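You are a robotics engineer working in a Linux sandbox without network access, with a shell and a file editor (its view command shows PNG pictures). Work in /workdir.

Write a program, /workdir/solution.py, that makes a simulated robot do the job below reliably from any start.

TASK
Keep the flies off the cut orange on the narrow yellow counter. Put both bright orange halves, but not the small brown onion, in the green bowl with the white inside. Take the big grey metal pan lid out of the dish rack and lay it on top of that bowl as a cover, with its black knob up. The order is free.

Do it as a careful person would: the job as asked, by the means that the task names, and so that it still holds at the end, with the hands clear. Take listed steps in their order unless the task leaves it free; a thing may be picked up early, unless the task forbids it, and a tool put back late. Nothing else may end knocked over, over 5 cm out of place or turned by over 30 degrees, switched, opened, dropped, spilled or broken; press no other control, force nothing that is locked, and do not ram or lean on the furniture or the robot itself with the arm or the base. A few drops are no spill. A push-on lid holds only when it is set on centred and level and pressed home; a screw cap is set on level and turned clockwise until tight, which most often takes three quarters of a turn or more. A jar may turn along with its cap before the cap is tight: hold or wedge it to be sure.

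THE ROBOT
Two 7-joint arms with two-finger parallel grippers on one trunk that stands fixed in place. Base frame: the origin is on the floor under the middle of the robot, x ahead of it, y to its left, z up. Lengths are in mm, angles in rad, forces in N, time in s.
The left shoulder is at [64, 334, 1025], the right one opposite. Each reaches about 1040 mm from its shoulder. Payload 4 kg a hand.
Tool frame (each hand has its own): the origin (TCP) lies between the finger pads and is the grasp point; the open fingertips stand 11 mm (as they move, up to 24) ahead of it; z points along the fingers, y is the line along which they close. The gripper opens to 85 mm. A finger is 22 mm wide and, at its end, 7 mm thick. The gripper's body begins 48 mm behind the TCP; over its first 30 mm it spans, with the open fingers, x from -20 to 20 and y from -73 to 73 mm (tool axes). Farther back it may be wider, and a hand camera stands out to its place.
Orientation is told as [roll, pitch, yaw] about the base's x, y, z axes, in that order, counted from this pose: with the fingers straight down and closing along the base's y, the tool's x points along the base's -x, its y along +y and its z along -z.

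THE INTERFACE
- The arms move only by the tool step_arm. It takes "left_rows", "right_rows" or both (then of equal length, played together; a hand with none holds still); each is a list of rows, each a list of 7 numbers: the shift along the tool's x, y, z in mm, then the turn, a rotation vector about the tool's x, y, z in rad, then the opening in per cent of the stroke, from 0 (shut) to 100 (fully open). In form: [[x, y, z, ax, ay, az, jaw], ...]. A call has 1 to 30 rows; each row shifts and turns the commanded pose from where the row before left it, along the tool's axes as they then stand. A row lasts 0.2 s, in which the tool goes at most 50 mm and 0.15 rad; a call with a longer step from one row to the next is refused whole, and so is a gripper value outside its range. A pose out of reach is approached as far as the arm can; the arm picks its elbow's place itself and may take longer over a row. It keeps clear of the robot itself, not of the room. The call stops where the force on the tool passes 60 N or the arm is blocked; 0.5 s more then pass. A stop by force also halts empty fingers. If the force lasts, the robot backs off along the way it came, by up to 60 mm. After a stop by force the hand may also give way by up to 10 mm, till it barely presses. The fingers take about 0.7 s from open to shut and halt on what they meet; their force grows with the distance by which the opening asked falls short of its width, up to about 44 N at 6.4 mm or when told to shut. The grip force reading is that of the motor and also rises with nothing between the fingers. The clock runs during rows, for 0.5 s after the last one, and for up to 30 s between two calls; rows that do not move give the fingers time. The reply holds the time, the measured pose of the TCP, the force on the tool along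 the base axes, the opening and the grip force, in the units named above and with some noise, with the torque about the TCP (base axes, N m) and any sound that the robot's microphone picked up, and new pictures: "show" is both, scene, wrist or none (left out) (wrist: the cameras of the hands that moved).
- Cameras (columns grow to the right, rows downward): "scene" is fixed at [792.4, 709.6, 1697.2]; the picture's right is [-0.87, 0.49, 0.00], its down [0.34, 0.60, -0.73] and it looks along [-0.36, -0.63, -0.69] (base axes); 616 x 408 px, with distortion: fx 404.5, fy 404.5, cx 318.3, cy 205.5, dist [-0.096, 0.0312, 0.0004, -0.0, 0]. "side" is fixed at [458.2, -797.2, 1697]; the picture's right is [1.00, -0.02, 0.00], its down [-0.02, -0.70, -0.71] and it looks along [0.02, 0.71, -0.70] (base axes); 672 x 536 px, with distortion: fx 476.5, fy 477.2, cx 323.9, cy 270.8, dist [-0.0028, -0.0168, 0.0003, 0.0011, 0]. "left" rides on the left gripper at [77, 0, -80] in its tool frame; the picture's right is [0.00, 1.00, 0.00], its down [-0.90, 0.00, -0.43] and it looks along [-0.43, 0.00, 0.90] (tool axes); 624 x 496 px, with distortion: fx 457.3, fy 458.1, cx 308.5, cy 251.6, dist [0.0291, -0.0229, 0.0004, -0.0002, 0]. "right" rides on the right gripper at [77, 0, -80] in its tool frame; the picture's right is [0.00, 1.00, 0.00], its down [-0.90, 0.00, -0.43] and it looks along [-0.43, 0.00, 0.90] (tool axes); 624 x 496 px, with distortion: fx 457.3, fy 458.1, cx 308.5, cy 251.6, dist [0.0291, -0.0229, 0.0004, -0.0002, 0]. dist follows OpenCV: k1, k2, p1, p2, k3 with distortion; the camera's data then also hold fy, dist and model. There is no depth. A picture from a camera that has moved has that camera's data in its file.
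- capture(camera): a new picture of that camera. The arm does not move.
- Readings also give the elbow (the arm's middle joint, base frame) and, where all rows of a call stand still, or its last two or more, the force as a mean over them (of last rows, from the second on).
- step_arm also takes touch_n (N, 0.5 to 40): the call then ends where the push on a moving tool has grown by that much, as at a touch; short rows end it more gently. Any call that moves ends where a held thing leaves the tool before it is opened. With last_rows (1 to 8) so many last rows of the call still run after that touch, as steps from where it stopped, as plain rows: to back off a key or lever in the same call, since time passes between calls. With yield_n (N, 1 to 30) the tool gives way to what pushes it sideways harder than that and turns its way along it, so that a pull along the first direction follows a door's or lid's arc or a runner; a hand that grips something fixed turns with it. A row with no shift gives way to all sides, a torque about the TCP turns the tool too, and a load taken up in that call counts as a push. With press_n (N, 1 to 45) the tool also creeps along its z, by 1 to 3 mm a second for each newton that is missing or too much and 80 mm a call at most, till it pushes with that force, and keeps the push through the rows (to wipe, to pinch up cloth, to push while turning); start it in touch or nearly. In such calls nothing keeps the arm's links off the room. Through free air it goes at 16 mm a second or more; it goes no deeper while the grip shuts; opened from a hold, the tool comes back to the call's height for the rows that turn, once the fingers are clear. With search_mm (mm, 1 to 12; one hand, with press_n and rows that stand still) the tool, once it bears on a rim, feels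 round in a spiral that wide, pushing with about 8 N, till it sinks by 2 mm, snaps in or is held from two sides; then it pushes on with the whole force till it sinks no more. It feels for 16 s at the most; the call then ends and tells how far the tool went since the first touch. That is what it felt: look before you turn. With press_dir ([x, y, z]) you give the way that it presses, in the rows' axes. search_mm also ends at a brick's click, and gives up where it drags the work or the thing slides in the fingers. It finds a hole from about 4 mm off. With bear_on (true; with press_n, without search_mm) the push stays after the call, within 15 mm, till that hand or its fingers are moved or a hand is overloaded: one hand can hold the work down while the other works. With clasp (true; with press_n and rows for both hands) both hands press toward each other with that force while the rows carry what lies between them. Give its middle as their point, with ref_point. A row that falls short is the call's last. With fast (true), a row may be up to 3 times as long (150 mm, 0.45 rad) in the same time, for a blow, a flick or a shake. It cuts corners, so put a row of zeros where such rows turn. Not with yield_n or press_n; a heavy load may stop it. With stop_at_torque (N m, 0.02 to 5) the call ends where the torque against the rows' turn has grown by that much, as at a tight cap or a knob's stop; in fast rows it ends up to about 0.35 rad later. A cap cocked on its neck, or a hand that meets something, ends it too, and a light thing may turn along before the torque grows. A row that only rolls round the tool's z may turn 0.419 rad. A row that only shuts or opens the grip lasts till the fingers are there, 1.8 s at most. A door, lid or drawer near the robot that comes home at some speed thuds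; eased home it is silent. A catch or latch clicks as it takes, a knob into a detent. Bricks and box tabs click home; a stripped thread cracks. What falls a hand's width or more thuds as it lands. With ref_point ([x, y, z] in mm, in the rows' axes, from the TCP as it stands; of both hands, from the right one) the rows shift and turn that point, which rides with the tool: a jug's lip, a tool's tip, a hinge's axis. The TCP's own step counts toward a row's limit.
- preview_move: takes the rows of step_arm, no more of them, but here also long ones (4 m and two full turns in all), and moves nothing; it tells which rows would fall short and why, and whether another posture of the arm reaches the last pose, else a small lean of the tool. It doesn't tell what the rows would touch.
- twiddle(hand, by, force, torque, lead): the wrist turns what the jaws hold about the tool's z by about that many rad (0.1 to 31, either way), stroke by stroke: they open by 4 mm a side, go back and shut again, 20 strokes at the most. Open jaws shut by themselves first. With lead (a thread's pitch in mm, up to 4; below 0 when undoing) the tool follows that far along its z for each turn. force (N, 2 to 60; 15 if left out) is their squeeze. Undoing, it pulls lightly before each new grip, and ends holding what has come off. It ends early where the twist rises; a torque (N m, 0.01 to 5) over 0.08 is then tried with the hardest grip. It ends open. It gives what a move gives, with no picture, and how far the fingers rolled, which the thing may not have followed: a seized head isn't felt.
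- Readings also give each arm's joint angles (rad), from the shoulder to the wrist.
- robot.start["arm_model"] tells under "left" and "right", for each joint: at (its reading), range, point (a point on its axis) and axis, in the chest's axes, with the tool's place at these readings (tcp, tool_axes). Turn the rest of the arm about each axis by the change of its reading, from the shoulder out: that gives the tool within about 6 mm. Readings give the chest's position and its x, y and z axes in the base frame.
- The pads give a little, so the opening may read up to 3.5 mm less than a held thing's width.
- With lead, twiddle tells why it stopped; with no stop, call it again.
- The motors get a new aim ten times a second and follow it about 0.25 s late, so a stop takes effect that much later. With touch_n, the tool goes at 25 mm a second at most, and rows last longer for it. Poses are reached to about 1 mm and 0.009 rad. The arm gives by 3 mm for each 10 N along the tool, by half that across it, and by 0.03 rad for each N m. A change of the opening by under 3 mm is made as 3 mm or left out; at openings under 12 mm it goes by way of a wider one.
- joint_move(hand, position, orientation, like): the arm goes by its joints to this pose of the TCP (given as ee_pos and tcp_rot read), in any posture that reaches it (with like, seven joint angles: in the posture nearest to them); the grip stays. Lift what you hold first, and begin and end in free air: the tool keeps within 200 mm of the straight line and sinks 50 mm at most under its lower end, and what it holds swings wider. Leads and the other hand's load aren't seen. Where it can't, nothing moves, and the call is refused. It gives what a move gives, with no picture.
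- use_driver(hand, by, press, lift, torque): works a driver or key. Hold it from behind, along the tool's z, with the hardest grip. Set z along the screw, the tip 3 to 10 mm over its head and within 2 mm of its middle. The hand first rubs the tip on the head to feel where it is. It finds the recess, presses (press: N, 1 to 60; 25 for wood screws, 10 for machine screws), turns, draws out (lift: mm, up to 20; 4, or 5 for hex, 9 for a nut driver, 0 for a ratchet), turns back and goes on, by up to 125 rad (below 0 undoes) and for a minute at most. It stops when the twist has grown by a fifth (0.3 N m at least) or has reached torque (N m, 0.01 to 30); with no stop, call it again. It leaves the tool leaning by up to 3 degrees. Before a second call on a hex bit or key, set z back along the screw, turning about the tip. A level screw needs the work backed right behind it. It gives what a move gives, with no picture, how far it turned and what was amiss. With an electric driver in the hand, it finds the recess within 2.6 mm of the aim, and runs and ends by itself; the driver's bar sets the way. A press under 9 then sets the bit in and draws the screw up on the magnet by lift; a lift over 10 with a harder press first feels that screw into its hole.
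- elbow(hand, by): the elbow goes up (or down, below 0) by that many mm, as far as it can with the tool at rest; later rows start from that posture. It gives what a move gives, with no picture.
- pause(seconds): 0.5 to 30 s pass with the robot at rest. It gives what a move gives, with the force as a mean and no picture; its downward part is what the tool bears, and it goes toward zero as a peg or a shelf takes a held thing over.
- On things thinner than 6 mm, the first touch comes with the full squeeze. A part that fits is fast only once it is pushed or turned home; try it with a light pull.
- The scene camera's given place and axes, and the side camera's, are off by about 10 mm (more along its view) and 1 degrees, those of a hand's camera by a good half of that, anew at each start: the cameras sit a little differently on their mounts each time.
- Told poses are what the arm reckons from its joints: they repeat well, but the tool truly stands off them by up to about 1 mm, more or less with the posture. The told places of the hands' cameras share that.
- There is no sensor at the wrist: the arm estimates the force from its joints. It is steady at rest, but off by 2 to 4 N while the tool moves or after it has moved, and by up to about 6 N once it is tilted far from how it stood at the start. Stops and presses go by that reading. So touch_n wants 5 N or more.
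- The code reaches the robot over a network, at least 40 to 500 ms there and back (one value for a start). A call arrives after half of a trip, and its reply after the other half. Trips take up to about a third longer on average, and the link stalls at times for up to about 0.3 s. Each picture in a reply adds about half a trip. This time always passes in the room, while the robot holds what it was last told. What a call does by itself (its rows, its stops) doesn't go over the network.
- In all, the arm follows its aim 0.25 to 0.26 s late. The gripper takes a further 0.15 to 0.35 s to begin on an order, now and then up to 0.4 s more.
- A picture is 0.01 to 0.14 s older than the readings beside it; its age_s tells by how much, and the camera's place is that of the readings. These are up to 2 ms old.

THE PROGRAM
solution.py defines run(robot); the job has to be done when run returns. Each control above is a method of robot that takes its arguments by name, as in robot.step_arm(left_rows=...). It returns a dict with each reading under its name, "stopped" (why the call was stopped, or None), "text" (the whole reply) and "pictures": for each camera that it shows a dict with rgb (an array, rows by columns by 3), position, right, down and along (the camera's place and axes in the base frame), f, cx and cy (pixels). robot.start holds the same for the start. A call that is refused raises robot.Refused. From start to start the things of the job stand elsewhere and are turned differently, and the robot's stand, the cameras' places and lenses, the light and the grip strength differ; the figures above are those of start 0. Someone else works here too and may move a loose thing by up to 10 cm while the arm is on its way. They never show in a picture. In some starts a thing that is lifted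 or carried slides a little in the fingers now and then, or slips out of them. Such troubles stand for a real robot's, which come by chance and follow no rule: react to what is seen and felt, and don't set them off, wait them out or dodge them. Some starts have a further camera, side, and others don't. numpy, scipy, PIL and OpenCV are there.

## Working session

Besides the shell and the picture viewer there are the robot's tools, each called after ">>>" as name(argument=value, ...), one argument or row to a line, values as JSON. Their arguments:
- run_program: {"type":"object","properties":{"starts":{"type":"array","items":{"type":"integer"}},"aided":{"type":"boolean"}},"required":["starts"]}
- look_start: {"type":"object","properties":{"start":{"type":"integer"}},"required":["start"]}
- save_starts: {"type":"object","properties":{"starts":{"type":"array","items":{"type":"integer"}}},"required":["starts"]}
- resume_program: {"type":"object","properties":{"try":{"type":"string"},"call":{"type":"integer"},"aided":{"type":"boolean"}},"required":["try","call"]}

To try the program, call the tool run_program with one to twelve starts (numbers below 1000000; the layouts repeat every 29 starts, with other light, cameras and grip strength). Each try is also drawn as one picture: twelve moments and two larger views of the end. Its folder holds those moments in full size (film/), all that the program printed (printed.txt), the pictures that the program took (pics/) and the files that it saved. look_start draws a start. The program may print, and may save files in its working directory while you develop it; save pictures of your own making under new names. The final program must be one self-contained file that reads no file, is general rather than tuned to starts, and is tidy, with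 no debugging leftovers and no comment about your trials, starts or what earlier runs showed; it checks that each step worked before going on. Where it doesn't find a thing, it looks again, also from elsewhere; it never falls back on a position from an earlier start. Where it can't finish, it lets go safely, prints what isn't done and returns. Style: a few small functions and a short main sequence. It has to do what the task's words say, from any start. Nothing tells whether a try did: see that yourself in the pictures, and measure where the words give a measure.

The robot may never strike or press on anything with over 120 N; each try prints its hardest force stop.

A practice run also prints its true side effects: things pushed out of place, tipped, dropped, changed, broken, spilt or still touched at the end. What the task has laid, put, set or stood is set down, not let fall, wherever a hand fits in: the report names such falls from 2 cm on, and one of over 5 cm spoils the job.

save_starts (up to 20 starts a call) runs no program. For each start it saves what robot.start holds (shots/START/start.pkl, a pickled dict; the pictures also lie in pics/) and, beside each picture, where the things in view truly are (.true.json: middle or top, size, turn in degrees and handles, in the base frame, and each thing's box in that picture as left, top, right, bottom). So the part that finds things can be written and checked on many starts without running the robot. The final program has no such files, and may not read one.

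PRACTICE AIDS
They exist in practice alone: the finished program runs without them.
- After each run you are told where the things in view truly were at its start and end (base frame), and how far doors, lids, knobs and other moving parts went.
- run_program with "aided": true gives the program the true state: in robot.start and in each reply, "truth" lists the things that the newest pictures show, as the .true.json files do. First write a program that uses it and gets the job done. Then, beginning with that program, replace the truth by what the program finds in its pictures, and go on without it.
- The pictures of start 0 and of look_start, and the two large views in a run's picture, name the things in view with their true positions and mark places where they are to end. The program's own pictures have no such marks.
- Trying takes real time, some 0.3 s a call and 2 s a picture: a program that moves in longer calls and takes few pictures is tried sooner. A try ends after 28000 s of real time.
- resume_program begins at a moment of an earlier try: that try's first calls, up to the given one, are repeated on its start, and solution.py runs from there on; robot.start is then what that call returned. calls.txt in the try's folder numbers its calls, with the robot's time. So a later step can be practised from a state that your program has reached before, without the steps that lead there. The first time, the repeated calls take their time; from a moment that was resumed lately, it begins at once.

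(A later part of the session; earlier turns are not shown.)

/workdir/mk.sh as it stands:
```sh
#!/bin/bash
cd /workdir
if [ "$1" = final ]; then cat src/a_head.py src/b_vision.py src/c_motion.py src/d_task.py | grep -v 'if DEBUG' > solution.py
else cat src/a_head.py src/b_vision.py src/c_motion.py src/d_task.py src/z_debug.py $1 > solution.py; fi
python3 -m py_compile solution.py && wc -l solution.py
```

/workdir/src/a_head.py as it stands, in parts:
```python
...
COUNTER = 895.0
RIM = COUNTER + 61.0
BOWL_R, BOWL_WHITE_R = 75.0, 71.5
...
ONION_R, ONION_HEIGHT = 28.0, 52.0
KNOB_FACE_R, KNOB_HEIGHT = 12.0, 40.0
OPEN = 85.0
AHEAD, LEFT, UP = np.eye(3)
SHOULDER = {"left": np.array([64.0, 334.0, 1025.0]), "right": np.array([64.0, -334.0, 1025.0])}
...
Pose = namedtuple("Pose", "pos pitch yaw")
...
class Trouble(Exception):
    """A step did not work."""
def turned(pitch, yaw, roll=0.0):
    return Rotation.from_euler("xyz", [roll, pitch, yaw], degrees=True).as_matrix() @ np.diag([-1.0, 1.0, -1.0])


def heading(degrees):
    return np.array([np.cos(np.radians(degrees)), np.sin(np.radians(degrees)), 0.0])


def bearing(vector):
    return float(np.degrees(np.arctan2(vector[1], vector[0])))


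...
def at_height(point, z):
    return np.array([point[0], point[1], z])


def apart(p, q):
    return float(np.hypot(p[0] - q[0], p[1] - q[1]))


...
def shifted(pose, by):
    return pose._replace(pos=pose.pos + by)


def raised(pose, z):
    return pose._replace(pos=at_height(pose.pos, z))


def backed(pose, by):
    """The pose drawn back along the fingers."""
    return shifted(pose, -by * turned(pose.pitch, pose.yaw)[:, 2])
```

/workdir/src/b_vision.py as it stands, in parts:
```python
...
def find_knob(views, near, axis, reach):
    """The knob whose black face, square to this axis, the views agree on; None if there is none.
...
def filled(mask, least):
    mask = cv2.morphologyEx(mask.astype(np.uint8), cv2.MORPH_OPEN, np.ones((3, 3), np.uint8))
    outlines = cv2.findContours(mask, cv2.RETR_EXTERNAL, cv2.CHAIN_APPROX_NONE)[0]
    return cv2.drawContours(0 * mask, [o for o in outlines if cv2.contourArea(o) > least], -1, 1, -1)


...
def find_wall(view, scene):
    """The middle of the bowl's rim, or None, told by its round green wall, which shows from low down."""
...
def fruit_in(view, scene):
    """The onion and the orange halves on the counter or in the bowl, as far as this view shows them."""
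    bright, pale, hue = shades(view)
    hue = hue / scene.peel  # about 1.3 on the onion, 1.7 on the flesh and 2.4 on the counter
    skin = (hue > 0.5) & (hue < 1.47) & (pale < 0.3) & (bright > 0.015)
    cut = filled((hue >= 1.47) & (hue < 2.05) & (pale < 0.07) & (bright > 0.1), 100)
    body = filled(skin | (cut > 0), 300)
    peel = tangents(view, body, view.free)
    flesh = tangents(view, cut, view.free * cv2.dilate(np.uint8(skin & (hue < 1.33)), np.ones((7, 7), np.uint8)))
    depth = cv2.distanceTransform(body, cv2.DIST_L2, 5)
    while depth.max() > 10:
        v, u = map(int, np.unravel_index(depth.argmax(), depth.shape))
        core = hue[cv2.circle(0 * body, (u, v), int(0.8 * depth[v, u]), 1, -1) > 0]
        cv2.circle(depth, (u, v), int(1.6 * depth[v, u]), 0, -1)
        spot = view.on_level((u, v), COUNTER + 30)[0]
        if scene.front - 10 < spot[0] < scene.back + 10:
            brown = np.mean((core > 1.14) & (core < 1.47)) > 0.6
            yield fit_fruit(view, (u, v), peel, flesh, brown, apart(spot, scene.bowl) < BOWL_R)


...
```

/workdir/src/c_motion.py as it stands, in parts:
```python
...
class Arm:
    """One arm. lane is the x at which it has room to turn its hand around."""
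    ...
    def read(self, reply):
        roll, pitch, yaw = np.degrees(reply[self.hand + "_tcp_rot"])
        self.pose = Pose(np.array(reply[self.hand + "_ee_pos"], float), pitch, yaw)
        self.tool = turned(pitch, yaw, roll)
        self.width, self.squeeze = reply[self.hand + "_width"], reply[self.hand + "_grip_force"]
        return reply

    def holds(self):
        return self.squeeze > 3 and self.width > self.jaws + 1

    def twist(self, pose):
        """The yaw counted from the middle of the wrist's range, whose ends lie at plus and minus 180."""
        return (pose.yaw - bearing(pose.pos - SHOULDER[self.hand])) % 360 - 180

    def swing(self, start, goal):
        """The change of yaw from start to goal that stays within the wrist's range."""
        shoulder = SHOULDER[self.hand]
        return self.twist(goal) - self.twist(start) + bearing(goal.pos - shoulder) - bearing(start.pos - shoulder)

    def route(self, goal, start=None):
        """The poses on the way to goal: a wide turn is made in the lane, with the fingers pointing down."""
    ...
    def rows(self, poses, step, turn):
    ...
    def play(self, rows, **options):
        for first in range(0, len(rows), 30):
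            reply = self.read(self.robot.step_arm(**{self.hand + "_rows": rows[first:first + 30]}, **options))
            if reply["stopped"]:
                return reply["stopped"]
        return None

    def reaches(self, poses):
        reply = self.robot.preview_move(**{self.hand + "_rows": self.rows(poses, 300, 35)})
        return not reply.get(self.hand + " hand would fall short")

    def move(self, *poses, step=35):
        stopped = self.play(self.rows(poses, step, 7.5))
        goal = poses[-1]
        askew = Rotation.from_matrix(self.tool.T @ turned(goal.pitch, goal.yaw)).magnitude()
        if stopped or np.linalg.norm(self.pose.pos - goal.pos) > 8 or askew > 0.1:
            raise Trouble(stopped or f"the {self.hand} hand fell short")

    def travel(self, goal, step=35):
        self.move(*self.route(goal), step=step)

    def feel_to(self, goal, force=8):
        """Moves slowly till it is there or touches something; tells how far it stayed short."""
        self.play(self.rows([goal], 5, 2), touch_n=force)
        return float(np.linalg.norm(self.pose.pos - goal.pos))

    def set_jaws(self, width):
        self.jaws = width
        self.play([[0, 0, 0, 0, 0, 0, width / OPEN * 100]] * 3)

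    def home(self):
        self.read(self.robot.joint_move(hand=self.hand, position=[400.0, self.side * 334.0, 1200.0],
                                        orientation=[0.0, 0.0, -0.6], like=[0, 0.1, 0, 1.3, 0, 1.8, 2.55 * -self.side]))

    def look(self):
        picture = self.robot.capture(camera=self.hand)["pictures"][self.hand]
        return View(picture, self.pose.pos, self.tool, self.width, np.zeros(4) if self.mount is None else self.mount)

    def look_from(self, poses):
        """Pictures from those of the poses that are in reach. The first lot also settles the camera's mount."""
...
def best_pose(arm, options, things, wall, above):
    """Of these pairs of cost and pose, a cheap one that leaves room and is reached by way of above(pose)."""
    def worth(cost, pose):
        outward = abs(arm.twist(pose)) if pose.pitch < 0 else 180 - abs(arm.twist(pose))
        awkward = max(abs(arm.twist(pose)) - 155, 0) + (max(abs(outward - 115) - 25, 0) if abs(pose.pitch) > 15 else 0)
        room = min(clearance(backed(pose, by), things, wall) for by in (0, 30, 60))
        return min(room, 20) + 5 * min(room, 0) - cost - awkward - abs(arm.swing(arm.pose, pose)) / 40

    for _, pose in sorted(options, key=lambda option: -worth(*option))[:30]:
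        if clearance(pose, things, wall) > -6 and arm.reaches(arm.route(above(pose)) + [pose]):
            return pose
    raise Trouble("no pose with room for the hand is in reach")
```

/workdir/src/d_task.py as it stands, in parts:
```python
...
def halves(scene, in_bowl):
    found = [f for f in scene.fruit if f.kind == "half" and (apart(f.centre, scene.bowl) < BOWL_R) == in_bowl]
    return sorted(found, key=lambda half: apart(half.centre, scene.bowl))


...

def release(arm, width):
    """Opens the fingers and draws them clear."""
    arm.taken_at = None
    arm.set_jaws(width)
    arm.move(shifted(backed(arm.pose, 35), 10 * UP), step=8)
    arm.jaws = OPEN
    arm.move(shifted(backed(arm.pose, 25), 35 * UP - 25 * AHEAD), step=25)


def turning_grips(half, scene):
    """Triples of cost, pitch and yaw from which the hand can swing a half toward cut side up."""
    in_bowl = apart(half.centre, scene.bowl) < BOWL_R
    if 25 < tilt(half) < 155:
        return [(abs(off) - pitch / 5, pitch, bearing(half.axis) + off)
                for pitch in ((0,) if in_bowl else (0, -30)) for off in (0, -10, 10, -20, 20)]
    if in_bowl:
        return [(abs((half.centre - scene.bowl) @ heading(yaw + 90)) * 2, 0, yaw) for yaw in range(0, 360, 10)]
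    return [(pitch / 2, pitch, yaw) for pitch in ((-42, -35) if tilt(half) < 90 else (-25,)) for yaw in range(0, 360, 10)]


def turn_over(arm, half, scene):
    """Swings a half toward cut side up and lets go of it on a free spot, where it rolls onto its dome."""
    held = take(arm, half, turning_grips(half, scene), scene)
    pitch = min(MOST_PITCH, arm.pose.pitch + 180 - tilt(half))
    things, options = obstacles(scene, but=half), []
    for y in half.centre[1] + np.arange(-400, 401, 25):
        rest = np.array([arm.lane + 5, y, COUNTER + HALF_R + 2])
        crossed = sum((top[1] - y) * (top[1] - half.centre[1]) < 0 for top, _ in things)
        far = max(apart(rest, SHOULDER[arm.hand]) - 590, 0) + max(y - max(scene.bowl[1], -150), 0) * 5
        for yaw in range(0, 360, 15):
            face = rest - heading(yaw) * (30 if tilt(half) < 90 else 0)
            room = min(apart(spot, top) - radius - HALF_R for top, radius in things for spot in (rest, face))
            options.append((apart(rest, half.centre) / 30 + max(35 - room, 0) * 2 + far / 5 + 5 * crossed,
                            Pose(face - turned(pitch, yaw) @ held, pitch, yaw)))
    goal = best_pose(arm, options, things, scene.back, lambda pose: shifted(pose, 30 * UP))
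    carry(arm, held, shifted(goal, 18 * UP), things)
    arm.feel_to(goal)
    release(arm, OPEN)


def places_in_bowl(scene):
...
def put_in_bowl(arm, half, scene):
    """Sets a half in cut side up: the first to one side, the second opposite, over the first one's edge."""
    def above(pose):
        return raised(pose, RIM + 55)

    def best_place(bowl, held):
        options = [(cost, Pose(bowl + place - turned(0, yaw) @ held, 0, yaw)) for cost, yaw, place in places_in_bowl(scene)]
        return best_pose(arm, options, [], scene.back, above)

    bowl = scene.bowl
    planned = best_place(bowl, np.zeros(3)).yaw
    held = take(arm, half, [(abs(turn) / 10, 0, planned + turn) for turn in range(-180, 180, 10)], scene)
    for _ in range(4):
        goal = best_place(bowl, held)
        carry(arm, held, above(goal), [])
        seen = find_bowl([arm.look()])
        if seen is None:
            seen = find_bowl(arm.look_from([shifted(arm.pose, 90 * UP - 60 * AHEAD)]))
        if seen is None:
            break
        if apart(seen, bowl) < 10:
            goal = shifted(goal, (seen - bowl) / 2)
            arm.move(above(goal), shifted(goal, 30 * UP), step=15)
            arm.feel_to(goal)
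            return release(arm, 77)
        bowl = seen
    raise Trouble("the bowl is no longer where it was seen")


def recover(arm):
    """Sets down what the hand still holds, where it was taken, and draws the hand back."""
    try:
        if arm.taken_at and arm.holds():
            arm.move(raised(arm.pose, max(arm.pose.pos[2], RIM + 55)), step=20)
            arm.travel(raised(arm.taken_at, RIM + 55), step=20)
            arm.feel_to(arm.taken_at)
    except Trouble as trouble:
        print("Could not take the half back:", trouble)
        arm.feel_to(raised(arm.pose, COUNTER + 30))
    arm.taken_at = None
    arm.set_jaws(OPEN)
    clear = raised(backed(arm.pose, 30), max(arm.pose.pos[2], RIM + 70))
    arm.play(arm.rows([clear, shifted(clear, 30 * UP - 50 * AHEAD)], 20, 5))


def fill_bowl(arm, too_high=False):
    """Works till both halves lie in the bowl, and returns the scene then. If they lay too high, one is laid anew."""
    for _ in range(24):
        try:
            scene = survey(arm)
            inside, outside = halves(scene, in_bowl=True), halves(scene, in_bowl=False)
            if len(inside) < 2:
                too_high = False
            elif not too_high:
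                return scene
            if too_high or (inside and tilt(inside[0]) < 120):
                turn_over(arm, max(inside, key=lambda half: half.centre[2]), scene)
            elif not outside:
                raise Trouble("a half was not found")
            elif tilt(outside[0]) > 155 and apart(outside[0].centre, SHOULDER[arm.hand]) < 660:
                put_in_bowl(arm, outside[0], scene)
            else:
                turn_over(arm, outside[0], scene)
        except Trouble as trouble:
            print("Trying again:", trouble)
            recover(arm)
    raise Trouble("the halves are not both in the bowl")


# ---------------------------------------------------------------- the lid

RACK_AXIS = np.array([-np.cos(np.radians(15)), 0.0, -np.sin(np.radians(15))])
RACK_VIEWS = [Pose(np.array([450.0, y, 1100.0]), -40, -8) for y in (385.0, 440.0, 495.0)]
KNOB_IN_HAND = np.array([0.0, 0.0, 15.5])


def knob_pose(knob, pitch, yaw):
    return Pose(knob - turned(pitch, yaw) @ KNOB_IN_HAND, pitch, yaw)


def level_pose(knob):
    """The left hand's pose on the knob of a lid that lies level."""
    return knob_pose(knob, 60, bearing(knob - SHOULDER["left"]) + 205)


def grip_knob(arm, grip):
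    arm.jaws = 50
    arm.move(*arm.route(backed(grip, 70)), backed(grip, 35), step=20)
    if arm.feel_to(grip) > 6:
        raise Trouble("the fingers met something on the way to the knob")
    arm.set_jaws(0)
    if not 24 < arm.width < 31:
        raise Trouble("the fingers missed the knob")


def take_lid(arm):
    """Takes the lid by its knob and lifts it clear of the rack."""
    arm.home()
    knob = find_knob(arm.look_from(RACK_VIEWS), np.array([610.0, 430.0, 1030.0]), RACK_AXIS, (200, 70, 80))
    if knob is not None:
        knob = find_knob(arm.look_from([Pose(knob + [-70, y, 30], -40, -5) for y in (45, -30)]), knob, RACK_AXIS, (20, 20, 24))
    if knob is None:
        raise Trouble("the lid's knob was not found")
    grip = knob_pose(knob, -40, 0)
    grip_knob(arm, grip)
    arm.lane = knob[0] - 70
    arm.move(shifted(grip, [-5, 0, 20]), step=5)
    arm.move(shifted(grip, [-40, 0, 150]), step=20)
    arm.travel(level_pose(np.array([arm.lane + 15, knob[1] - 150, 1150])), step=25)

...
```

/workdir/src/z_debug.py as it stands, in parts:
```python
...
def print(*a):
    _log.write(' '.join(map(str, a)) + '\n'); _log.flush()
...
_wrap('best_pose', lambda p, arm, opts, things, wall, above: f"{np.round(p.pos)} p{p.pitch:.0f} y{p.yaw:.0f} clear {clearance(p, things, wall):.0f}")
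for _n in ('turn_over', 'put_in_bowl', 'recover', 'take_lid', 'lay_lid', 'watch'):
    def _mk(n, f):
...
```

View /workdir/v/m.png

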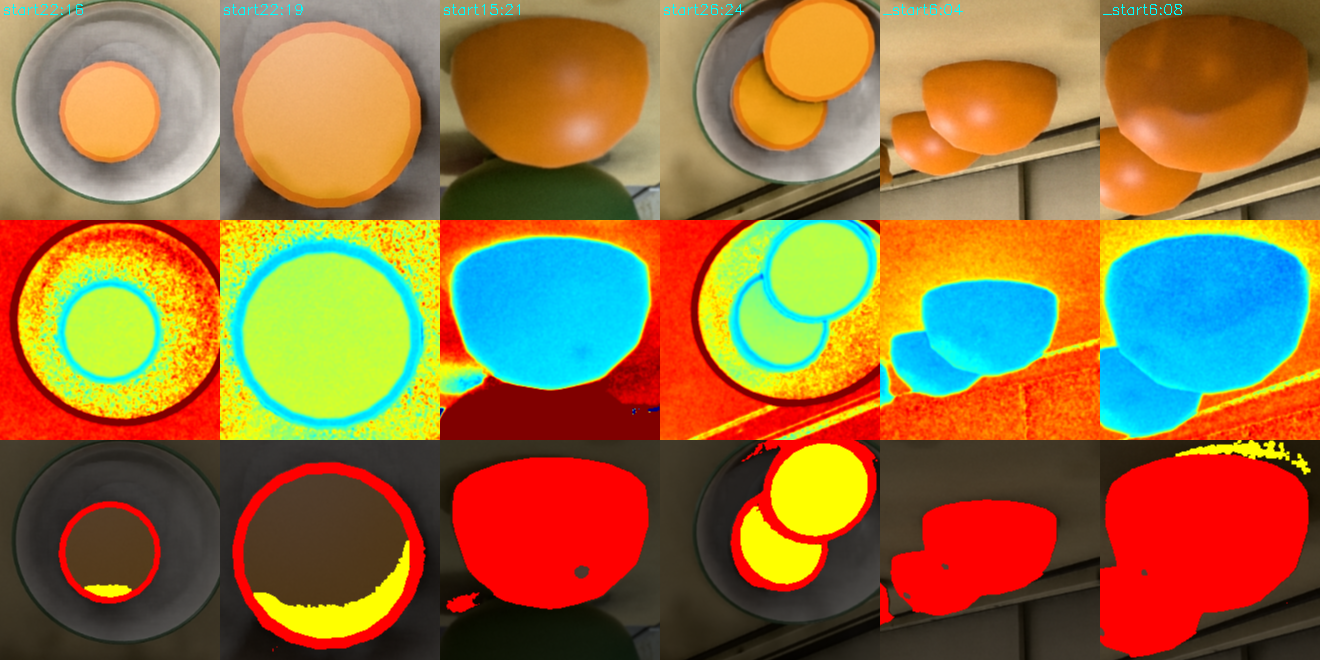

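```bash
cd /workdir && python3 - <<'E'
p='src/b_vision.py'; s=open(p).read()
s=s.replace('''    cut = filled((hue >= 1.47) & (hue < 2.05) & (pale < 0.07) & (bright > 0.1), 100)
    body = filled(skin | (cut > 0), 300)
''','''    fleshy = (hue >= 1.47) & (hue < 2.05) & (pale < 0.3) & (bright > 0.1)
    body = filled(skin | (filled(fleshy & (pale < 0.07), 100) > 0), 300)
    cut = filled(fleshy * body, 100)
''')
open(p,'w').write(s)

p='src/a_head.py'; s=open(p).read()
s=s.replace("KNOB_FACE_R, KNOB_HEIGHT = 12.0, 40.0","LID_R, KNOB_FACE_R, KNOB_HEIGHT = 125.0, 12.0, 40.0")
open(p,'w').write(s)

p='src/c_motion.py'; s=open(p).read()
s=s.replace('''        shoulder = SHOULDER[self.hand]
        return self.twist(goal) - self.twist(start) + bearing(goal.pos - shoulder) - bearing(start.pos - shoulder)
''','''        shoulder, plain = SHOULDER[self.hand], (goal.yaw - start.yaw + 180) % 360 - 180
        if abs(plain) < 5:
            return plain
        return self.twist(goal) - self.twist(start) + bearing(goal.pos - shoulder) - bearing(start.pos - shoulder)
''')
s=s.replace('''        self.read(self.robot.joint_move(hand=self.hand, position=[400.0, self.side * 334.0, 1200.0],
                                        orientation=[0.0, 0.0, -0.6], like=[0, 0.1, 0, 1.3, 0, 1.8, 2.55 * -self.side]))
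''','''        """Goes to a posture in the middle of the joints' ranges."""
        try:
            self.read(self.robot.joint_move(hand=self.hand, position=[400.0, self.side * 334.0, 1200.0],
                                            orientation=[0.0, 0.0, -0.6], like=[0, 0.1, 0, 1.3, 0, 1.8, 2.55 * -self.side]))
        except self.robot.Refused as refusal:
            print("Going on from here:", refusal)
''')
s=s.replace('''    for _, pose in sorted(options, key=lambda option: -worth(*option))[:30]:''','''    options = [(cost, pose) for cost, pose in options if abs(arm.twist(pose)) < 168]
    for _, pose in sorted(options, key=lambda option: -worth(*option))[:30]:''')
s+='''

def let_go(arm, width):
    """Opens the fingers and slides them off what they held."""
    arm.taken_at = None
    arm.set_jaws(width)
    arm.play(arm.rows([shifted(backed(arm.pose, 35), 10 * UP)], 8, 5))
    arm.jaws = OPEN


def draw_back(arm):
    """Takes the empty hand up and toward the robot, with its fingers down."""
    clear = raised(backed(arm.pose, 20), max(arm.pose.pos[2] + 30, RIM + 50))
    upright = Pose(np.array([min(clear.pos[0] - 20, arm.lane), clear.pos[1], clear.pos[2] + 20]), 0, clear.yaw)
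    arm.play(arm.rows([clear, upright], 25, 7.5))


def recover(arm, lift):
    """Sets down what the hand still holds where it was taken, coming from lift above that, and goes home."""
    if arm.taken_at and arm.holds():
        above = shifted(arm.taken_at, lift)
        try:
            arm.move(raised(arm.pose, max(arm.pose.pos[2], above.pos[2])), step=20)
            arm.travel(above, step=20)
            arm.feel_to(arm.taken_at)
        except Trouble as trouble:
            print("Setting it down here:", trouble)
            arm.feel_to(raised(arm.pose, COUNTER + 30))
    let_go(arm, OPEN)
    draw_back(arm)
    arm.home()
'''
open(p,'w').write(s)

p='src/d_task.py'; s=open(p).read()
a=s.index('def release(arm, width):'); b=s.index('def turning_grips')
s=s[:a]+s[b:]
s=s.replace('''    arm.feel_to(goal)
    release(arm, OPEN)
''','''    arm.feel_to(goal)
    let_go(arm, OPEN)
    draw_back(arm)
''')
s=s.replace('''            return release(arm, 77)
''','''            let_go(arm, 77)
            return draw_back(arm)
''')
a=s.index('def recover(arm):'); b=s.index('def fill_bowl')
s=s[:a]+s[b:]
s=s.replace("            recover(arm)\n","            recover(arm, 95 * UP)\n")
s=s.replace('''    found = [f for f in scene.fruit if f.kind == "half" and (apart(f.centre, scene.bowl) < BOWL_R) == in_bowl]
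''','''    found = [fruit for fruit in scene.fruit
             if fruit.kind == "half" and fruit.seen > 0.8 and (apart(fruit.centre, scene.bowl) < BOWL_R) == in_bowl]
''')
a=s.index('# ---------------------------------------------------------------- the lid')
s=s[:a]+'''# ---------------------------------------------------------------- the lid

RACK_AXIS = np.array([-np.cos(np.radians(15)), 0.0, -np.sin(np.radians(15))])
RACK_VIEWS = [Pose(np.array([450.0, y, 1100.0]), -40, -8) for y in (385.0, 440.0, 495.0)]
LID_LIFT = np.array([-40.0, 0.0, 150.0])
# This deep in the hand, the fingertips bear on the lid and keep it from swinging about the knob.
KNOB_IN_HAND = np.array([2.0, 0.0, 1.0])


def knob_pose(knob, pitch, yaw):
    return Pose(knob - turned(pitch, yaw) @ KNOB_IN_HAND, pitch, yaw)


def level_pose(knob):
    """The left hand's pose on the knob of a lid that lies level."""
    return knob_pose(knob, 62, bearing(knob - SHOULDER["left"]) + 205)


def knob_in_rack(arm):
    """The knob of the lid standing in the rack, or None."""
    arm.home()
    views = arm.look_from(RACK_VIEWS)
    knob = find_knob(views, np.array([610.0, 430.0, 1030.0]), RACK_AXIS, (200, 70, 80))
    if knob is None:
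        views = arm.look_from([shifted(pose, [40, 0, -20]) for pose in RACK_VIEWS])
        knob = find_knob(views, np.array([630.0, 430.0, 1030.0]), RACK_AXIS, (250, 90, 100))
    if knob is None:
        return None
    views = arm.look_from([Pose(knob + [-70, y, 30], -40, -5) for y in (45, -30)])
    return find_knob(views, knob, RACK_AXIS, (20, 20, 24))


def level_knob(arm, near, reach):
    """The knob of a lid that lies about level, within reach of this place; or None."""
    pose = raised(backed(level_pose(near), 20 + reach), RIM + 80 + reach)
    views = arm.look_from([shifted(pose, side * turned(pose.pitch, pose.yaw)[:, 1]) for side in (-35, 35)])
    return find_knob(views, near, UP, (reach, reach, 48)) if len(views) == 2 else None


def take_lid(arm, left_at):
    """Takes the lid by its knob, from where it left the hand or else from the rack, and lifts it."""
    knob = None if left_at is None else level_knob(arm, at_height(left_at, RIM + 15), 110)
    if knob is not None:
        grip = level_pose(knob)
    elif (knob := knob_in_rack(arm)) is not None:
        grip, arm.lane = knob_pose(knob, -40, 0), knob[0] - 70
    else:
        raise Trouble("the lid's knob was not found")
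    arm.jaws = 50
    arm.move(*arm.route(backed(grip, 80)), backed(grip, 45), step=20)
    if arm.feel_to(grip) > 8:
        raise Trouble("the fingers met something on the way to the knob")
    arm.set_jaws(0)
    if not 24 < arm.width < 31:
        raise Trouble("the fingers missed the knob")
    arm.taken_at = grip
    arm.move(shifted(grip, LID_LIFT / 8), step=5)
    arm.move(shifted(grip, LID_LIFT), step=20)


def hold_aside(arm):
    """Holds the lid level and to the left, out of the other hand's way."""
    arm.move(raised(arm.pose, max(arm.pose.pos[2], RIM + 150)), step=15)
    arm.travel(level_pose(np.array([arm.lane + 15, 300.0, RIM + 190])), step=25)


def watch(arm, scene):
    """Takes the right hand to where its camera sees the bowl from low down."""
    for way in (60, 50, 70, 40, 80, 30, 90):
        pose = Pose(scene.bowl - 210 * heading(way) + 35 * UP, -50, way)
        poses = arm.route(shifted(pose, 60 * UP)) + [pose]
        if arm.reaches(poses):
            return arm.move(*poses)
    raise Trouble("no place to watch the bowl from is in reach")


def lower_lid(left, right, scene):
    """Lowers the lid onto the bowl while the right hand's camera watches. Tells how far above the rim it rests."""
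    def over(height):
        return level_pose(np.array([min(scene.bowl[0], scene.back + 33 - LID_R), scene.bowl[1], RIM + KNOB_HEIGHT + height]))

    def check():
        seen = find_wall(right.look(), scene)
        if seen is None or apart(seen, scene.bowl) > 20:
            raise Trouble("the bowl is no longer where it was seen")

    left.travel(over(100), step=25)
    check()
    left.move(over(35), step=15)
    check()
    left.feel_to(over(-10), 10)
    if left.pose.pos[2] > over(4).pos[2]:
        left.feel_to(over(-10), 10)
    check()
    return left.pose.pos[2] - over(0).pos[2]


def lid_lies_well(left, right, scene):
    knob, bowl = level_knob(left, scene.bowl + KNOB_HEIGHT * UP, 40), find_wall(right.look(), scene)
    return knob is not None and bowl is not None and apart(knob, bowl) < 28 and abs(knob[2] - RIM - KNOB_HEIGHT) < 10


def cover(left, right, scene):
    """Works till the lid lies level on the filled bowl."""
    left_at, too_high = None, False
    for attempt in range(5):
        try:
            if not attempt:
                watch(right, scene)
            if not (left.taken_at and left.holds()):
                take_lid(left, left_at)
            left_at = left.pose.pos
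            hold_aside(left)
            if attempt:
                scene = fill_bowl(right, too_high)
                watch(right, scene)
            too_high = lower_lid(left, right, scene) > 7
            if too_high:
                raise Trouble("the lid rests on the orange")
            left_at = left.pose.pos
            let_go(left, 52)
            if not lid_lies_well(left, right, scene):
                raise Trouble("the lid does not lie well")
            return
        except Trouble as trouble:
            print("Trying again:", trouble)
            if not (left.taken_at and left.holds()):
                left_at = left.pose.pos if left.taken_at else left_at
                let_go(left, OPEN)
    raise Trouble("the lid is not on the bowl")


def run(robot):
    left, right = Arm(robot, "left"), Arm(robot, "right")
    try:
        left.home()
        right.home()
        cover(left, right, fill_bowl(right))
        print("Done: both halves are in the bowl, under the lid.")
    except (Trouble, robot.Refused) as trouble:
        print("Not done:", trouble)
    recover(right, 95 * UP)
    recover(left, LID_LIFT)
'''
open(p,'w').write(s)
E
sed -i "s/'take_lid', 'lay_lid', 'watch'):/'take_lid', 'lower_lid', 'watch', 'hold_aside'):/" src/z_debug.py && ./mk.sh && OMP_NUM_THREADS=1 python3 tv3.py 017 016 | sed 's/_survey/s/; s/_start/:/' | cut -c1-110 | grep -E '!!!|bad'
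```

```text
971 solution.py
016:22/p25_take ora !!!h t155/180 [-2  6  1] 1.07 | inbowl=0
016:22/p33_take ora !!!h t154/180 [-2  6  1] 1.07 | inbowl=0
016:22/p41_take ora !!!h t154/180 [-2  6  1] 1.02 | inbowl=0
016:6/p45s ora !!!h t69/139 [14  1  2] 1.17 | inbowl=1
016:7/p11_take ora !!!h t176/104 [  2   6 -12] 1.18 | inbowl=0
016:7/p33s ora !!!h t0/104 [ 14 -12 -12] 1.16 | inbowl=0
26 bad of 457
```

```bash
cd /workdir && python3 - <<'E'
p='src/d_task.py'; s=open(p).read()
s=s.replace('''    recover(right, 95 * UP)
    recover(left, LID_LIFT)
''','''    recover(left, LID_LIFT)
    recover(right, 95 * UP)
''').replace("scene = fill_bowl(right, too_high)\n","scene, too_high = fill_bowl(right, too_high), False\n").replace("300.0, RIM + 190","300.0, RIM + 205")
open(p,'w').write(s)
E
./mk.sh; cat > sm.sh <<'E'
#!/bin/bash
# sm.sh runprefix : one summary per try
for d in runs/$1_start*; do
echo "${d#runs/} $(grep END $d/log.txt) turn$(grep -c '== turn_over' $d/log.txt) put$(grep -c '== put_in' $d/log.txt) lid$(grep -c '== lower_lid' $d/log.txt) $(grep -E '^(Done|Not done|<run_path|[A-Za-z]*Error)' $d/log.txt | cut -c1-60)"
grep -E "^(Trying again|Setting it|Going on)" $d/log.txt | sed -E 's/Trying again: //; s/stopped in row [0-9]+ \((left|right) hand\): //' | cut -c1-60 | uniq -c | sed -E 's/^ +/    /'
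grep "  T " $d/log.txt | grep -E "enam.*pan" | tail -1 | sed -E 's/onio \[[^]]*\] t[0-9]+ \| //; s/, /,/g; s/(oran|enam|pan) +//g; s/^ +/    /'
done
E
chmod +x sm.sh
```

```text
971 solution.py
```

>>> run_program(
  starts=[6,7,22,5,13,26],
  aided=true,
)

```text
start 6: the program ran to its end; ended at 431 s after 273 calls; force stops 0; side effects: none; picture: runs/018_start6/film.png
truly, at the start (base frame, mm): orange half middle [529.0, -231.0, 914.0], turned 48.0 degrees; enamel bowl middle [563.0, 26.0, 925.0], turned -164.0 degrees; orange half middle [589.0, -416.0, 914.0], turned -162.0 degrees; pan lid middle [605.0, 515.0, 1030.0], turned 180.0 degrees; left hutch door middle [726.0, -253.0, 1199.0], slid to 0.0 (shut 0.0, open 500.0)
truly, at the end (base frame, mm): orange half middle [568.0, -13.0, 928.0], turned -172.0 degrees; enamel bowl middle [563.0, 26.0, 925.0], turned -163.0 degrees; orange half middle [560.0, 41.0, 926.0], turned -178.0 degrees; pan lid middle [606.0, 517.0, 1035.0], turned -5.0 degrees; left hutch door middle [726.0, -253.0, 1199.0], slid to 0.0 (shut 0.0, open 500.0); onion middle [563.0, -527.0, 921.0], turned 0.0 degrees; salad bowl middle [715.0, 296.0, 1002.0], turned -1.0 degrees; mixing bowl middle [715.0, 296.0, 962.0], turned -1.0 degrees; dish soap bottle middle [735.0, 138.0, 1026.0], turned 0.0 degrees
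truly, parts that move: left hutch door slides from 0 (shut) to 500 (open) mm: 0 at the start, 0 to 0 on the way, 0 at the end; counter drawer slides from 0 (shut) to 312 (open) mm: 45 at the start, 45 to 45 on the way, 45 at the end; right hutch door slides from 0 (shut) to 500 (open) mm: 0 at the start, 0 to 0 on the way, 0 at the end

start 7: the program ran to its end; ended at 1219 s after 771 calls; force stops 0; side effects: rack lid on the floor; rack lid was dropped, not set down; pan lid was let fall 103 cm into its place; picture: runs/018_start7/film.png
truly, at the start (base frame, mm): orange half middle [668.0, -460.0, 914.0], turned 136.0 degrees; enamel bowl middle [579.0, -173.0, 925.0], turned 2.0 degrees; orange half middle [589.0, -806.0, 914.0], turned 73.0 degrees; pan lid middle [655.0, 415.0, 1030.0], turned 180.0 degrees; left hutch door middle [776.0, -353.0, 1199.0], slid to 0.0 (shut 0.0, open 500.0)
truly, at the end (base frame, mm): orange half middle [540.0, -170.0, 935.0], turned -159.0 degrees; enamel bowl middle [572.0, -171.0, 925.0], turned 7.0 degrees; orange half middle [604.0, -173.0, 924.0], turned -87.0 degrees; pan lid middle [207.0, 228.0, 24.0], turned 17.0 degrees; left hutch door middle [776.0, -353.0, 1199.0], slid to 0.0 (shut 0.0, open 500.0); salad bowl middle [770.0, 205.0, 1002.0], turned -4.0 degrees
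truly, parts that move: left hutch door slides from 0 (shut) to 500 (open) mm: 0 at the start, 0 to 0 on the way, 0 at the end; right hutch door slides from 0 (shut) to 500 (open) mm: 0 at the start, 0 to 0 on the way, 0 at the end; counter drawer slides from 0 (shut) to 312 (open) mm: 45 at the start, 45 to 45 on the way, 45 at the end

start 22: the program ran to its end; ended at 756 s after 401 calls; force stops 0; side effects: none; picture: runs/018_start22/film.png
truly, at the start (base frame, mm): orange half middle [527.0, -690.0, 914.0], turned -164.0 degrees; enamel bowl middle [536.0, -139.0, 925.0], turned -77.0 degrees; orange half middle [631.0, -696.0, 914.0], turned 108.0 degrees; pan lid middle [605.0, 365.0, 1030.0], turned 180.0 degrees; dish soap bottle middle [735.0, -12.0, 1026.0], turned 0.0 degrees; salad bowl middle [705.0, 145.0, 1002.0], turned 0.0 degrees; mixing bowl middle [705.0, 145.0, 962.0], turned 0.0 degrees
truly, at the end (base frame, mm): orange half middle [507.0, -173.0, 925.0], turned -110.0 degrees; enamel bowl middle [527.0, -152.0, 925.0], turned -82.0 degrees; orange half middle [552.0, -125.0, 926.0], turned -80.0 degrees; pan lid middle [610.0, 363.0, 1034.0], turned -5.0 degrees; left hutch door middle [726.0, -403.0, 1199.0], slid to 0.0 (shut 0.0, open 500.0); salad bowl middle [712.0, 143.0, 1002.0], turned -1.0 degrees; mixing bowl middle [712.0, 143.0, 962.0], turned -1.0 degrees
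truly, parts that move: left hutch door slides from 0 (shut) to 500 (open) mm: 0 at the start, 0 to 0 on the way, 0 at the end; counter drawer slides from 0 (shut) to 312 (open) mm: 45 at the start, 45 to 45 on the way, 45 at the end; right hutch door slides from 0 (shut) to 500 (open) mm: 0 at the start, 0 to 0 on the way, 0 at the end

start 5: the program ran to its end; ended at 349 s after 208 calls; force stops 0; side effects: dish rack was pushed out of place; rack lid was dropped, not set down; pan lid was let fall 8 cm into its place; picture: runs/018_start5/film.png
truly, at the start (base frame, mm): orange half middle [513.0, -463.0, 914.0], turned 66.0 degrees; enamel bowl middle [593.0, -257.0, 925.0], turned -143.0 degrees; orange half middle [494.0, -595.0, 915.0], turned -82.0 degrees; pan lid middle [605.0, 415.0, 1030.0], turned 180.0 degrees; dish soap bottle middle [735.0, 38.0, 1026.0], turned 0.0 degrees; salad bowl middle [705.0, 195.0, 1002.0], turned 0.0 degrees
truly, at the end (base frame, mm): orange half middle [626.0, -281.0, 929.0], turned -95.0 degrees; enamel bowl middle [593.0, -257.0, 925.0], turned -143.0 degrees; orange half middle [576.0, -241.0, 921.0], turned -178.0 degrees; pan lid middle [567.0, 328.0, 1025.0], turned -58.0 degrees; left hutch door middle [726.0, -353.0, 1199.0], slid to 0.0 (shut 0.0, open 500.0); dish rack middle [669.0, 310.0, 953.0], turned -5.0 degrees; platter middle [723.0, 529.0, 1053.0], turned -5.0 degrees; salad bowl middle [721.0, 181.0, 1002.0], turned -27.0 degrees; plastic plate middle [745.0, 505.0, 1020.0], turned -8.0 degrees; mixing bowl middle [721.0, 181.0, 962.0], turned -27.0 degrees
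truly, parts that move: left hutch door slides from 0 (shut) to 500 (open) mm: 0 at the start, 0 to 0 on the way, 0 at the end; counter drawer slides from 0 (shut) to 312 (open) mm: 45 at the start, 45 to 45 on the way, 45 at the end; right hutch door slides from 0 (shut) to 500 (open) mm: 0 at the start, 0 to 0 on the way, 0 at the end

start 13: the program ran to its end; ended at 1104 s after 744 calls; force stops 0; side effects: none; picture: runs/018_start13/film.png
truly, at the start (base frame, mm): orange half middle [598.0, -375.0, 914.0], turned 112.0 degrees; enamel bowl middle [593.0, -183.0, 925.0], turned -85.0 degrees; orange half middle [644.0, -516.0, 914.0], turned 86.0 degrees; pan lid middle [655.0, 365.0, 1030.0], turned 180.0 degrees; left hutch door middle [776.0, -403.0, 1199.0], slid to 0.0 (shut 0.0, open 500.0)
truly, at the end (base frame, mm): orange half middle [595.0, -143.0, 923.0], turned -127.0 degrees; enamel bowl middle [571.0, -167.0, 925.0], turned -84.0 degrees; orange half middle [549.0, -190.0, 935.0], turned 139.0 degrees; pan lid middle [573.0, -164.0, 978.0], turned 161.0 degrees; left hutch door middle [776.0, -403.0, 1199.0], slid to 0.0 (shut 0.0, open 500.0)
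truly, parts that move: left hutch door slides from 0 (shut) to 500 (open) mm: 0 at the start, 0 to 0 on the way, 0 at the end; counter drawer slides from 0 (shut) to 312 (open) mm: 45 at the start, 45 to 45 on the way, 45 at the end; right hutch door slides from 0 (shut) to 500 (open) mm: 0 at the start, 0 to 0 on the way, 0 at the end

start 26: the program ran to its end; ended at 385 s after 240 calls; force stops 0; side effects: rack lid was dropped, not set down; pan lid was let fall 7 cm into its place; picture: runs/018_start26/film.png
truly, at the start (base frame, mm): orange half middle [551.0, -536.0, 914.0], turned 92.0 degrees; enamel bowl middle [583.0, -356.0, 925.0], turned 45.0 degrees; orange half middle [534.0, -731.0, 914.0], turned -99.0 degrees; pan lid middle [605.0, 365.0, 1030.0], turned 180.0 degrees; dish soap bottle middle [735.0, -12.0, 1026.0], turned 0.0 degrees; left hutch door middle [726.0, -403.0, 1199.0], slid to 0.0 (shut 0.0, open 500.0); salad bowl middle [705.0, 145.0, 1002.0], turned 0.0 degrees; mixing bowl middle [705.0, 145.0, 962.0], turned 0.0 degrees
truly, at the end (base frame, mm): orange half middle [581.0, -388.0, 927.0], turned -5.0 degrees; enamel bowl middle [571.0, -352.0, 925.0], turned 45.0 degrees; orange half middle [566.0, -325.0, 924.0], turned 80.0 degrees; pan lid middle [515.0, -40.0, 920.0], turned -118.0 degrees; left hutch door middle [726.0, -403.0, 1199.0], slid to 0.0 (shut 0.0, open 500.0); salad bowl middle [715.0, 150.0, 1002.0], turned 0.0 degrees; mixing bowl middle [715.0, 150.0, 962.0], turned 0.0 degrees
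truly, parts that move: left hutch door slides from 0 (shut) to 500 (open) mm: 0 at the start, 0 to 0 on the way, 0 at the end; counter drawer slides from 0 (shut) to 312 (open) mm: 45 at the start, 45 to 45 on the way, 45 at the end; right hutch door slides from 0 (shut) to 500 (open) mm: 0 at the start, 0 to 0 on the way, 0 at the end; processor dial turns from 0 (shut) to 70 (open) degrees: 0 at the start, 0 to 0 on the way, 0 at the end
```

```bash
cd /workdir && ./sm.sh 018; cat > lf.sh <<'E'
#!/bin/bash
# lf.sh run marker nth count : log from the nth marker on
awk -v m="== $2" -v k=$3 'index($0,m)==1{c++} c>=k' runs/$1/log.txt | grep -v -E "look p|find_mount|find_counter|p-?[04] y(0|-0|-28|-55) w85|p-40 y-[58] w85" | sed -E 's/onio \[[^]]*\] t0 \| //; s/, /,/g; s/stopped in row/row/; s/\((right|left) hand\): //; s/ q\[[^]]*\]//; s/(oran|enam|pan) +//g; s/^ +T /  T /' | cut -c1-${5:-118} | head -$4
E
chmod +x lf.sh; ./lf.sh 018_start6 take_lid 1 42
```

```text
018_start13 END 1103.5 turn7 put6 lid5 Not done: the lid is not on the bowl
    2 the lid rests on the orange
    12 a half was not found
    1 the fingers met something on the way to the half
    2 the lid rests on the orange
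    1 the held thing left the tool; the commanded pose is now the 
    T [571,-167,925] t0 | [595,-143,923] t155 | [549,-190,935] t177 | [573,-164,978] t0
018_start22 END 755.6 turn6 put5 lid4 Not done: the lid is not on the bowl
    1 no place to look from is in reach
    1 the fingers met something on the way to the knob
    3 the lid rests on the orange
    1 the fingers met something on the way to the half
    1 the lid rests on the orange
    T [527,-152,925] t0 | [552,-125,926] t139 | [507,-173,925] t176 | [610,363,1034] t4
018_start26 END 385.2 turn2 put2 lid1 Not done: the lid is not on the bowl
    4 the fingers met something on the way to the knob
    1 the lid rests on the orange
    1 Setting it down here: the left hand fell short
    T [571,-352,925] t0 | [566,-325,924] t177 | [581,-388,927] t137 | [515,-40,920] t1
018_start5 END 348.9 turn4 put2 lid0 Not done: the lid is not on the bowl
    2 the held thing left the tool; the commanded pose is now the 
    1 the left hand fell short
    1 the held thing left the tool; the commanded pose is now the 
    1 the fingers met something on the way to the knob
    2 no place to look from is in reach
    T [593,-257,925] t0 | [576,-241,921] t176 | [626,-281,929] t127 | [567,328,1025] t51
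018_start6 END 431.0 turn2 put4 lid1 Not done: the lid is not on the bowl
    1 the half is no longer where it was seen
    1 the held thing left the tool; the commanded pose is now the 
    4 the fingers met something on the way to the knob
    1 the bowl is no longer where it was seen
    T [563,26,925] t0 | [560,41,926] t141 | [568,-13,928] t132 | [606,517,1034] t0
018_start7 END 1219.2 turn4 put4 lid3 Not done: the lid is not on the bowl
    1 the half is no longer where it was seen
    1 the held thing left the tool; the commanded pose is now the 
    1 the lid rests on the orange
    13 a half was not found
    1 the lid rests on the orange
    5 a half was not found
    1 the lid rests on the orange
    1 the held thing left the tool; the commanded pose is now the 
    1 the lid's knob was not found
    T [572,-171,925] t0 | [540,-170,935] t177 | [604,-173,924] t154 | [207,228,24] t162
== take_lid 223.5
      knob [ 587.   515.  1024.9] 0.69
      knob [ 586.6  516.  1024.8] 0.69
 l  5  [558,516,1060] p-40 y0 w50.4/50 g0.1 F[0,-2,-4] t237 
 l  9t [582,516,1033] p-40 y-0 w50.4/50 g0.1 F[-1,-1,-1] t240 row 9 the force on the tool changed by as much as was as
  T [562,26,925] t0 | [544,42,921] t179 | [588,-4,930] t126 | [605,515,1029] t105
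Trying again: the fingers met something on the way to the knob
 l  3  [582,516,1033] p-40 y-0 w85.1/85 g0.1 F[0,-1,-2] t242 
  T [562,26,925] t0 | [544,42,921] t179 | [588,-4,930] t126 | [605,515,1030] t105
 l  6  [560,516,1070] p-40 y-0 w85.1/85 g0.1 F[1,-2,-2] t244 
== take_lid 243.5
      knob [ 585.8  515.  1025.6] 0.68
      knob [ 588.7  516.  1024.3] 0.69
 l  5  [561,516,1060] p-40 y0 w50.4/50 g0.0 F[0,0,-3] t261 
 l  9t [584,516,1034] p-40 y0 w50.4/50 g0.1 F[0,-1,-3] t263 row 9 the force on the tool changed by as much as was aske
  T [562,26,925] t0 | [544,42,921] t179 | [588,-4,930] t126 | [608,515,1030] t105
Trying again: the fingers met something on the way to the knob
 l  3  [583,516,1034] p-40 y0 w85.1/85 g0.0 F[0,-1,-3] t265 
 l  6  [561,517,1071] p-40 y0 w85.1/85 g0.0 F[0,-1,-2] t267 
== take_lid 267.1
      knob [ 592.4  516.  1024.2] 0.68
      knob [ 590.7  516.  1024.8] 0.68
 l  5  [563,516,1061] p-40 y-0 w50.4/50 g0.0 F[0,-1,-3] t284 
 l  9t [586,516,1034] p-40 y0 w50.4/50 g0.1 F[-2,-2,-4] t286 row 9 the force on the tool changed by as much as was ask
  T [562,26,925] t0 | [544,42,921] t179 | [588,-4,930] t126 | [608,515,1029] t105
Trying again: the fingers met something on the way to the knob
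 l  3  [586,516,1034] p-40 y0 w85.1/85 g0.1 F[-2,-2,-4] t288 
  T [562,26,925] t0 | [544,42,921] t179 | [588,-4,930] t126 | [608,515,1030] t105
 l  6  [564,516,1071] p-40 y-0 w85.1/85 g0.2 F[-2,-1,-3] t290 
== take_lid 290.0
      knob [ 592.4  516.  1024.2] 0.69
      knob [ 591.9  516.  1024.1] 0.68
 l  5  [564,517,1060] p-40 y0 w50.4/50 g0.1 F[0,-2,-2] t306 
 l  9t [587,515,1034] p-40 y-0 w50.4/50 g0.1 F[1,-1,-2] t309 row 9 the force on the tool changed by as much as was ask
  T [562,26,925] t0 | [544,42,921] t179 | [588,-4,930] t126 | [615,516,1030] t105
Trying again: the fingers met something on the way to the knob
 l  3  [587,515,1033] p-40 y-0 w85.1/85 g0.0 F[1,-1,-2] t311 
 l  6  [564,516,1071] p-40 y0 w85.1/85 g0.1 F[1,-1,-2] t313 
== take_lid 312.6
      knob [ 598.4  517.  1024.8] 0.67
 l  2  [528,487,1055] p-40 y-4 w85.1/85 g0.2 F[-2,0,-4] t327 
      knob [ 598.   517.  1024.7] 0.66
```

```bash
cd /workdir && ./lf.sh 018_start13 lower_lid 1 30; echo ....; ./lf.sh 018_start13 lower_lid 5 16;  echo ....; ./lf.sh 018_start22 lower_lid 1 16
```

```text
== lower_lid 204.7
 l 20  [591,-182,1095] p62 y161 w27.2/0 g33.5 F[-1,0,0] t209 
  T [593,-183,925] t0 | [571,-170,924] t175 | [627,-202,928] t134 | [611,-186,1066] t43
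  T [593,-183,925] t0 | [571,-170,924] t175 | [627,-202,928] t134 | [611,-185,1066] t43
      wall [ 597. -178.  956.] 89.0 112
 l  5  [591,-181,1030] p62 y160 w27.2/0 g33.5 F[-1,0,0] t212 
  T [593,-185,925] t0 | [585,-162,922] t164 | [619,-216,930] t126 | [602,-181,998] t11
      wall [ 595. -182.  956.] 55.0 72
 l 10t [592,-180,1014] p62 y160 w25.3/0 g34.2 F[0,0,3] t214 row 7 the force on the tool changed by as much as was aske
  T [593,-183,925] t0 | [577,-155,934] t176 | [610,-211,923] t154 | [600,-183,978] t0
 l  6t [592,-180,1014] p62 y161 w25.3/0 g33.5 F[0,-1,4] t216 row 4 the force on the tool changed by as much as was ask
  T [593,-183,925] t0 | [577,-155,935] t177 | [610,-211,923] t155 | [599,-182,978] t0
      wall [ 595. -178.  956.] 68.0 77
Trying again: the lid rests on the orange
== hold_aside 215.7
 l  7  [593,-180,1106] p62 y161 w25.3/0 g34.4 F[0,-1,0] t218 
  T [593,-183,925] t0 | [577,-155,935] t177 | [610,-211,924] t154 | [600,-182,1070] t0
 l 20  [582,299,1157] p62 y-158 w25.3/0 g34.1 F[-2,1,-1] t223 
  T [593,-183,925] t0 | [577,-155,935] t177 | [610,-211,924] t154 | [589,302,1122] t0
  T [593,-183,925] t0 | [577,-155,935] t177 | [610,-211,924] t154 | [589,302,1122] t0
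  T [593,-183,925] t0 | [577,-155,935] t177 | [610,-211,924] t154 | [589,301,1122] t0
  T [593,-183,925] t0 | [577,-155,935] t177 | [610,-211,924] t154 | [589,301,1122] t0
   find_bowl [ 593.  -183.1]
   find_fruit h [576,-153,937] t178 s1.18 | h [618,-218,924] t130 s1.17 | o [613,-690,921] t0 s1.16
== turn_over 239.8
   best_pose [ 576. -153.  959.] p0 y300 clear 29
 r 16  [577,-154,1020] p-0 y-60 w85.1/85 g0.1 F[1,2,1] t246 
  T [593,-183,925] t0 | [577,-155,935] t177 | [610,-211,924] t154 | [589,301,1122] t0
   find_fruit h [576,-154,936] t179 s1.18 | h [604,-202,934] t156 s1.14
 r 13t [576,-154,959] p0 y-60 w85.1/85 g0.1 F[0,1,1] t250 
....
== lower_lid 1061.8
 l 19  [570,-167,1093] p62 y160 w23.2/0 g33.7 F[-2,0,0] t1066 
  T [572,-167,925] t0 | [599,-136,929] t127 | [556,-185,921] t179 | [576,-168,1055] t3
  T [572,-167,925] t0 | [599,-136,929] t127 | [556,-185,921] t179 | [577,-168,1056] t3
      wall [ 573. -164.  956.] 97.0 105
 l  5  [569,-165,1030] p62 y160 w0.0/0 g26.9 F[0,1,2] t1068 row 5 the held thing left the tool; the commanded pose is 
  T [571,-167,925] t0 | [595,-143,923] t155 | [549,-190,935] t177 | [573,-164,978] t0
Trying again: row 5 the held thing left the tool; the commanded pose is now the measured one
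 l  3  [569,-165,1031] p62 y160 w84.7/85 g0.0 F[0,1,2] t1070 
 l  6  [540,-155,1057] p62 y160 w84.7/85 g0.0 F[1,-1,2] t1072 
Not done: the lid is not on the bowl
== recover 1072.2
 l  3  [541,-155,1057] p62 y160 w84.7/85 g0.0 F[1,-1,2] t1074 
 l  6  [511,-144,1083] p62 y160 w84.7/85 g0.0 F[0,0,3] t1075 
 l 11  [476,-138,1132] p4 y160 w84.7/85 g0.1 F[1,-2,-1] t1079 
== recover 1085.3
....
== lower_lid 281.5
 l 18  [536,-140,1094] p62 y160 w27.5/0 g41.6 F[-2,3,-5] t286 
  T [536,-139,925] t0 | [551,-102,929] t127 | [523,-159,922] t178 | [556,-145,1070] t42
  T [536,-139,925] t0 | [551,-102,929] t127 | [523,-159,922] t178 | [556,-145,1070] t43
      wall [ 538. -136.  956.] 89.0 119
 l  5  [534,-140,1030] p62 y160 w27.5/0 g41.7 F[1,2,-5] t288 
  T [531,-142,925] t0 | [551,-107,930] t126 | [523,-164,921] t178 | [547,-143,1002] t15
  T [531,-142,925] t0 | [551,-107,930] t126 | [523,-164,921] t178 | [548,-143,1002] t14
      wall [ 532. -142.  956.] 93.0 122
 l 10t [536,-139,1008] p62 y160 w27.5/0 g41.6 F[-3,4,-4] t290 row 8 the force on the tool changed by as much as was as
  T [531,-143,925] t0 | [545,-113,924] t152 | [519,-173,933] t176 | [546,-141,980] t1
 l  5t [536,-139,1006] p63 y160 w27.5/0 g41.8 F[-3,4,0] t292 row 4 the force on the tool changed by as much as was ask
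  T [531,-144,925] t0 | [545,-114,924] t154 | [519,-173,935] t176 | [546,-142,979] t0
      wall [ 532. -142.  956.] 76.0 93
Trying again: the lid rests on the orange
== hold_aside 291.6
```

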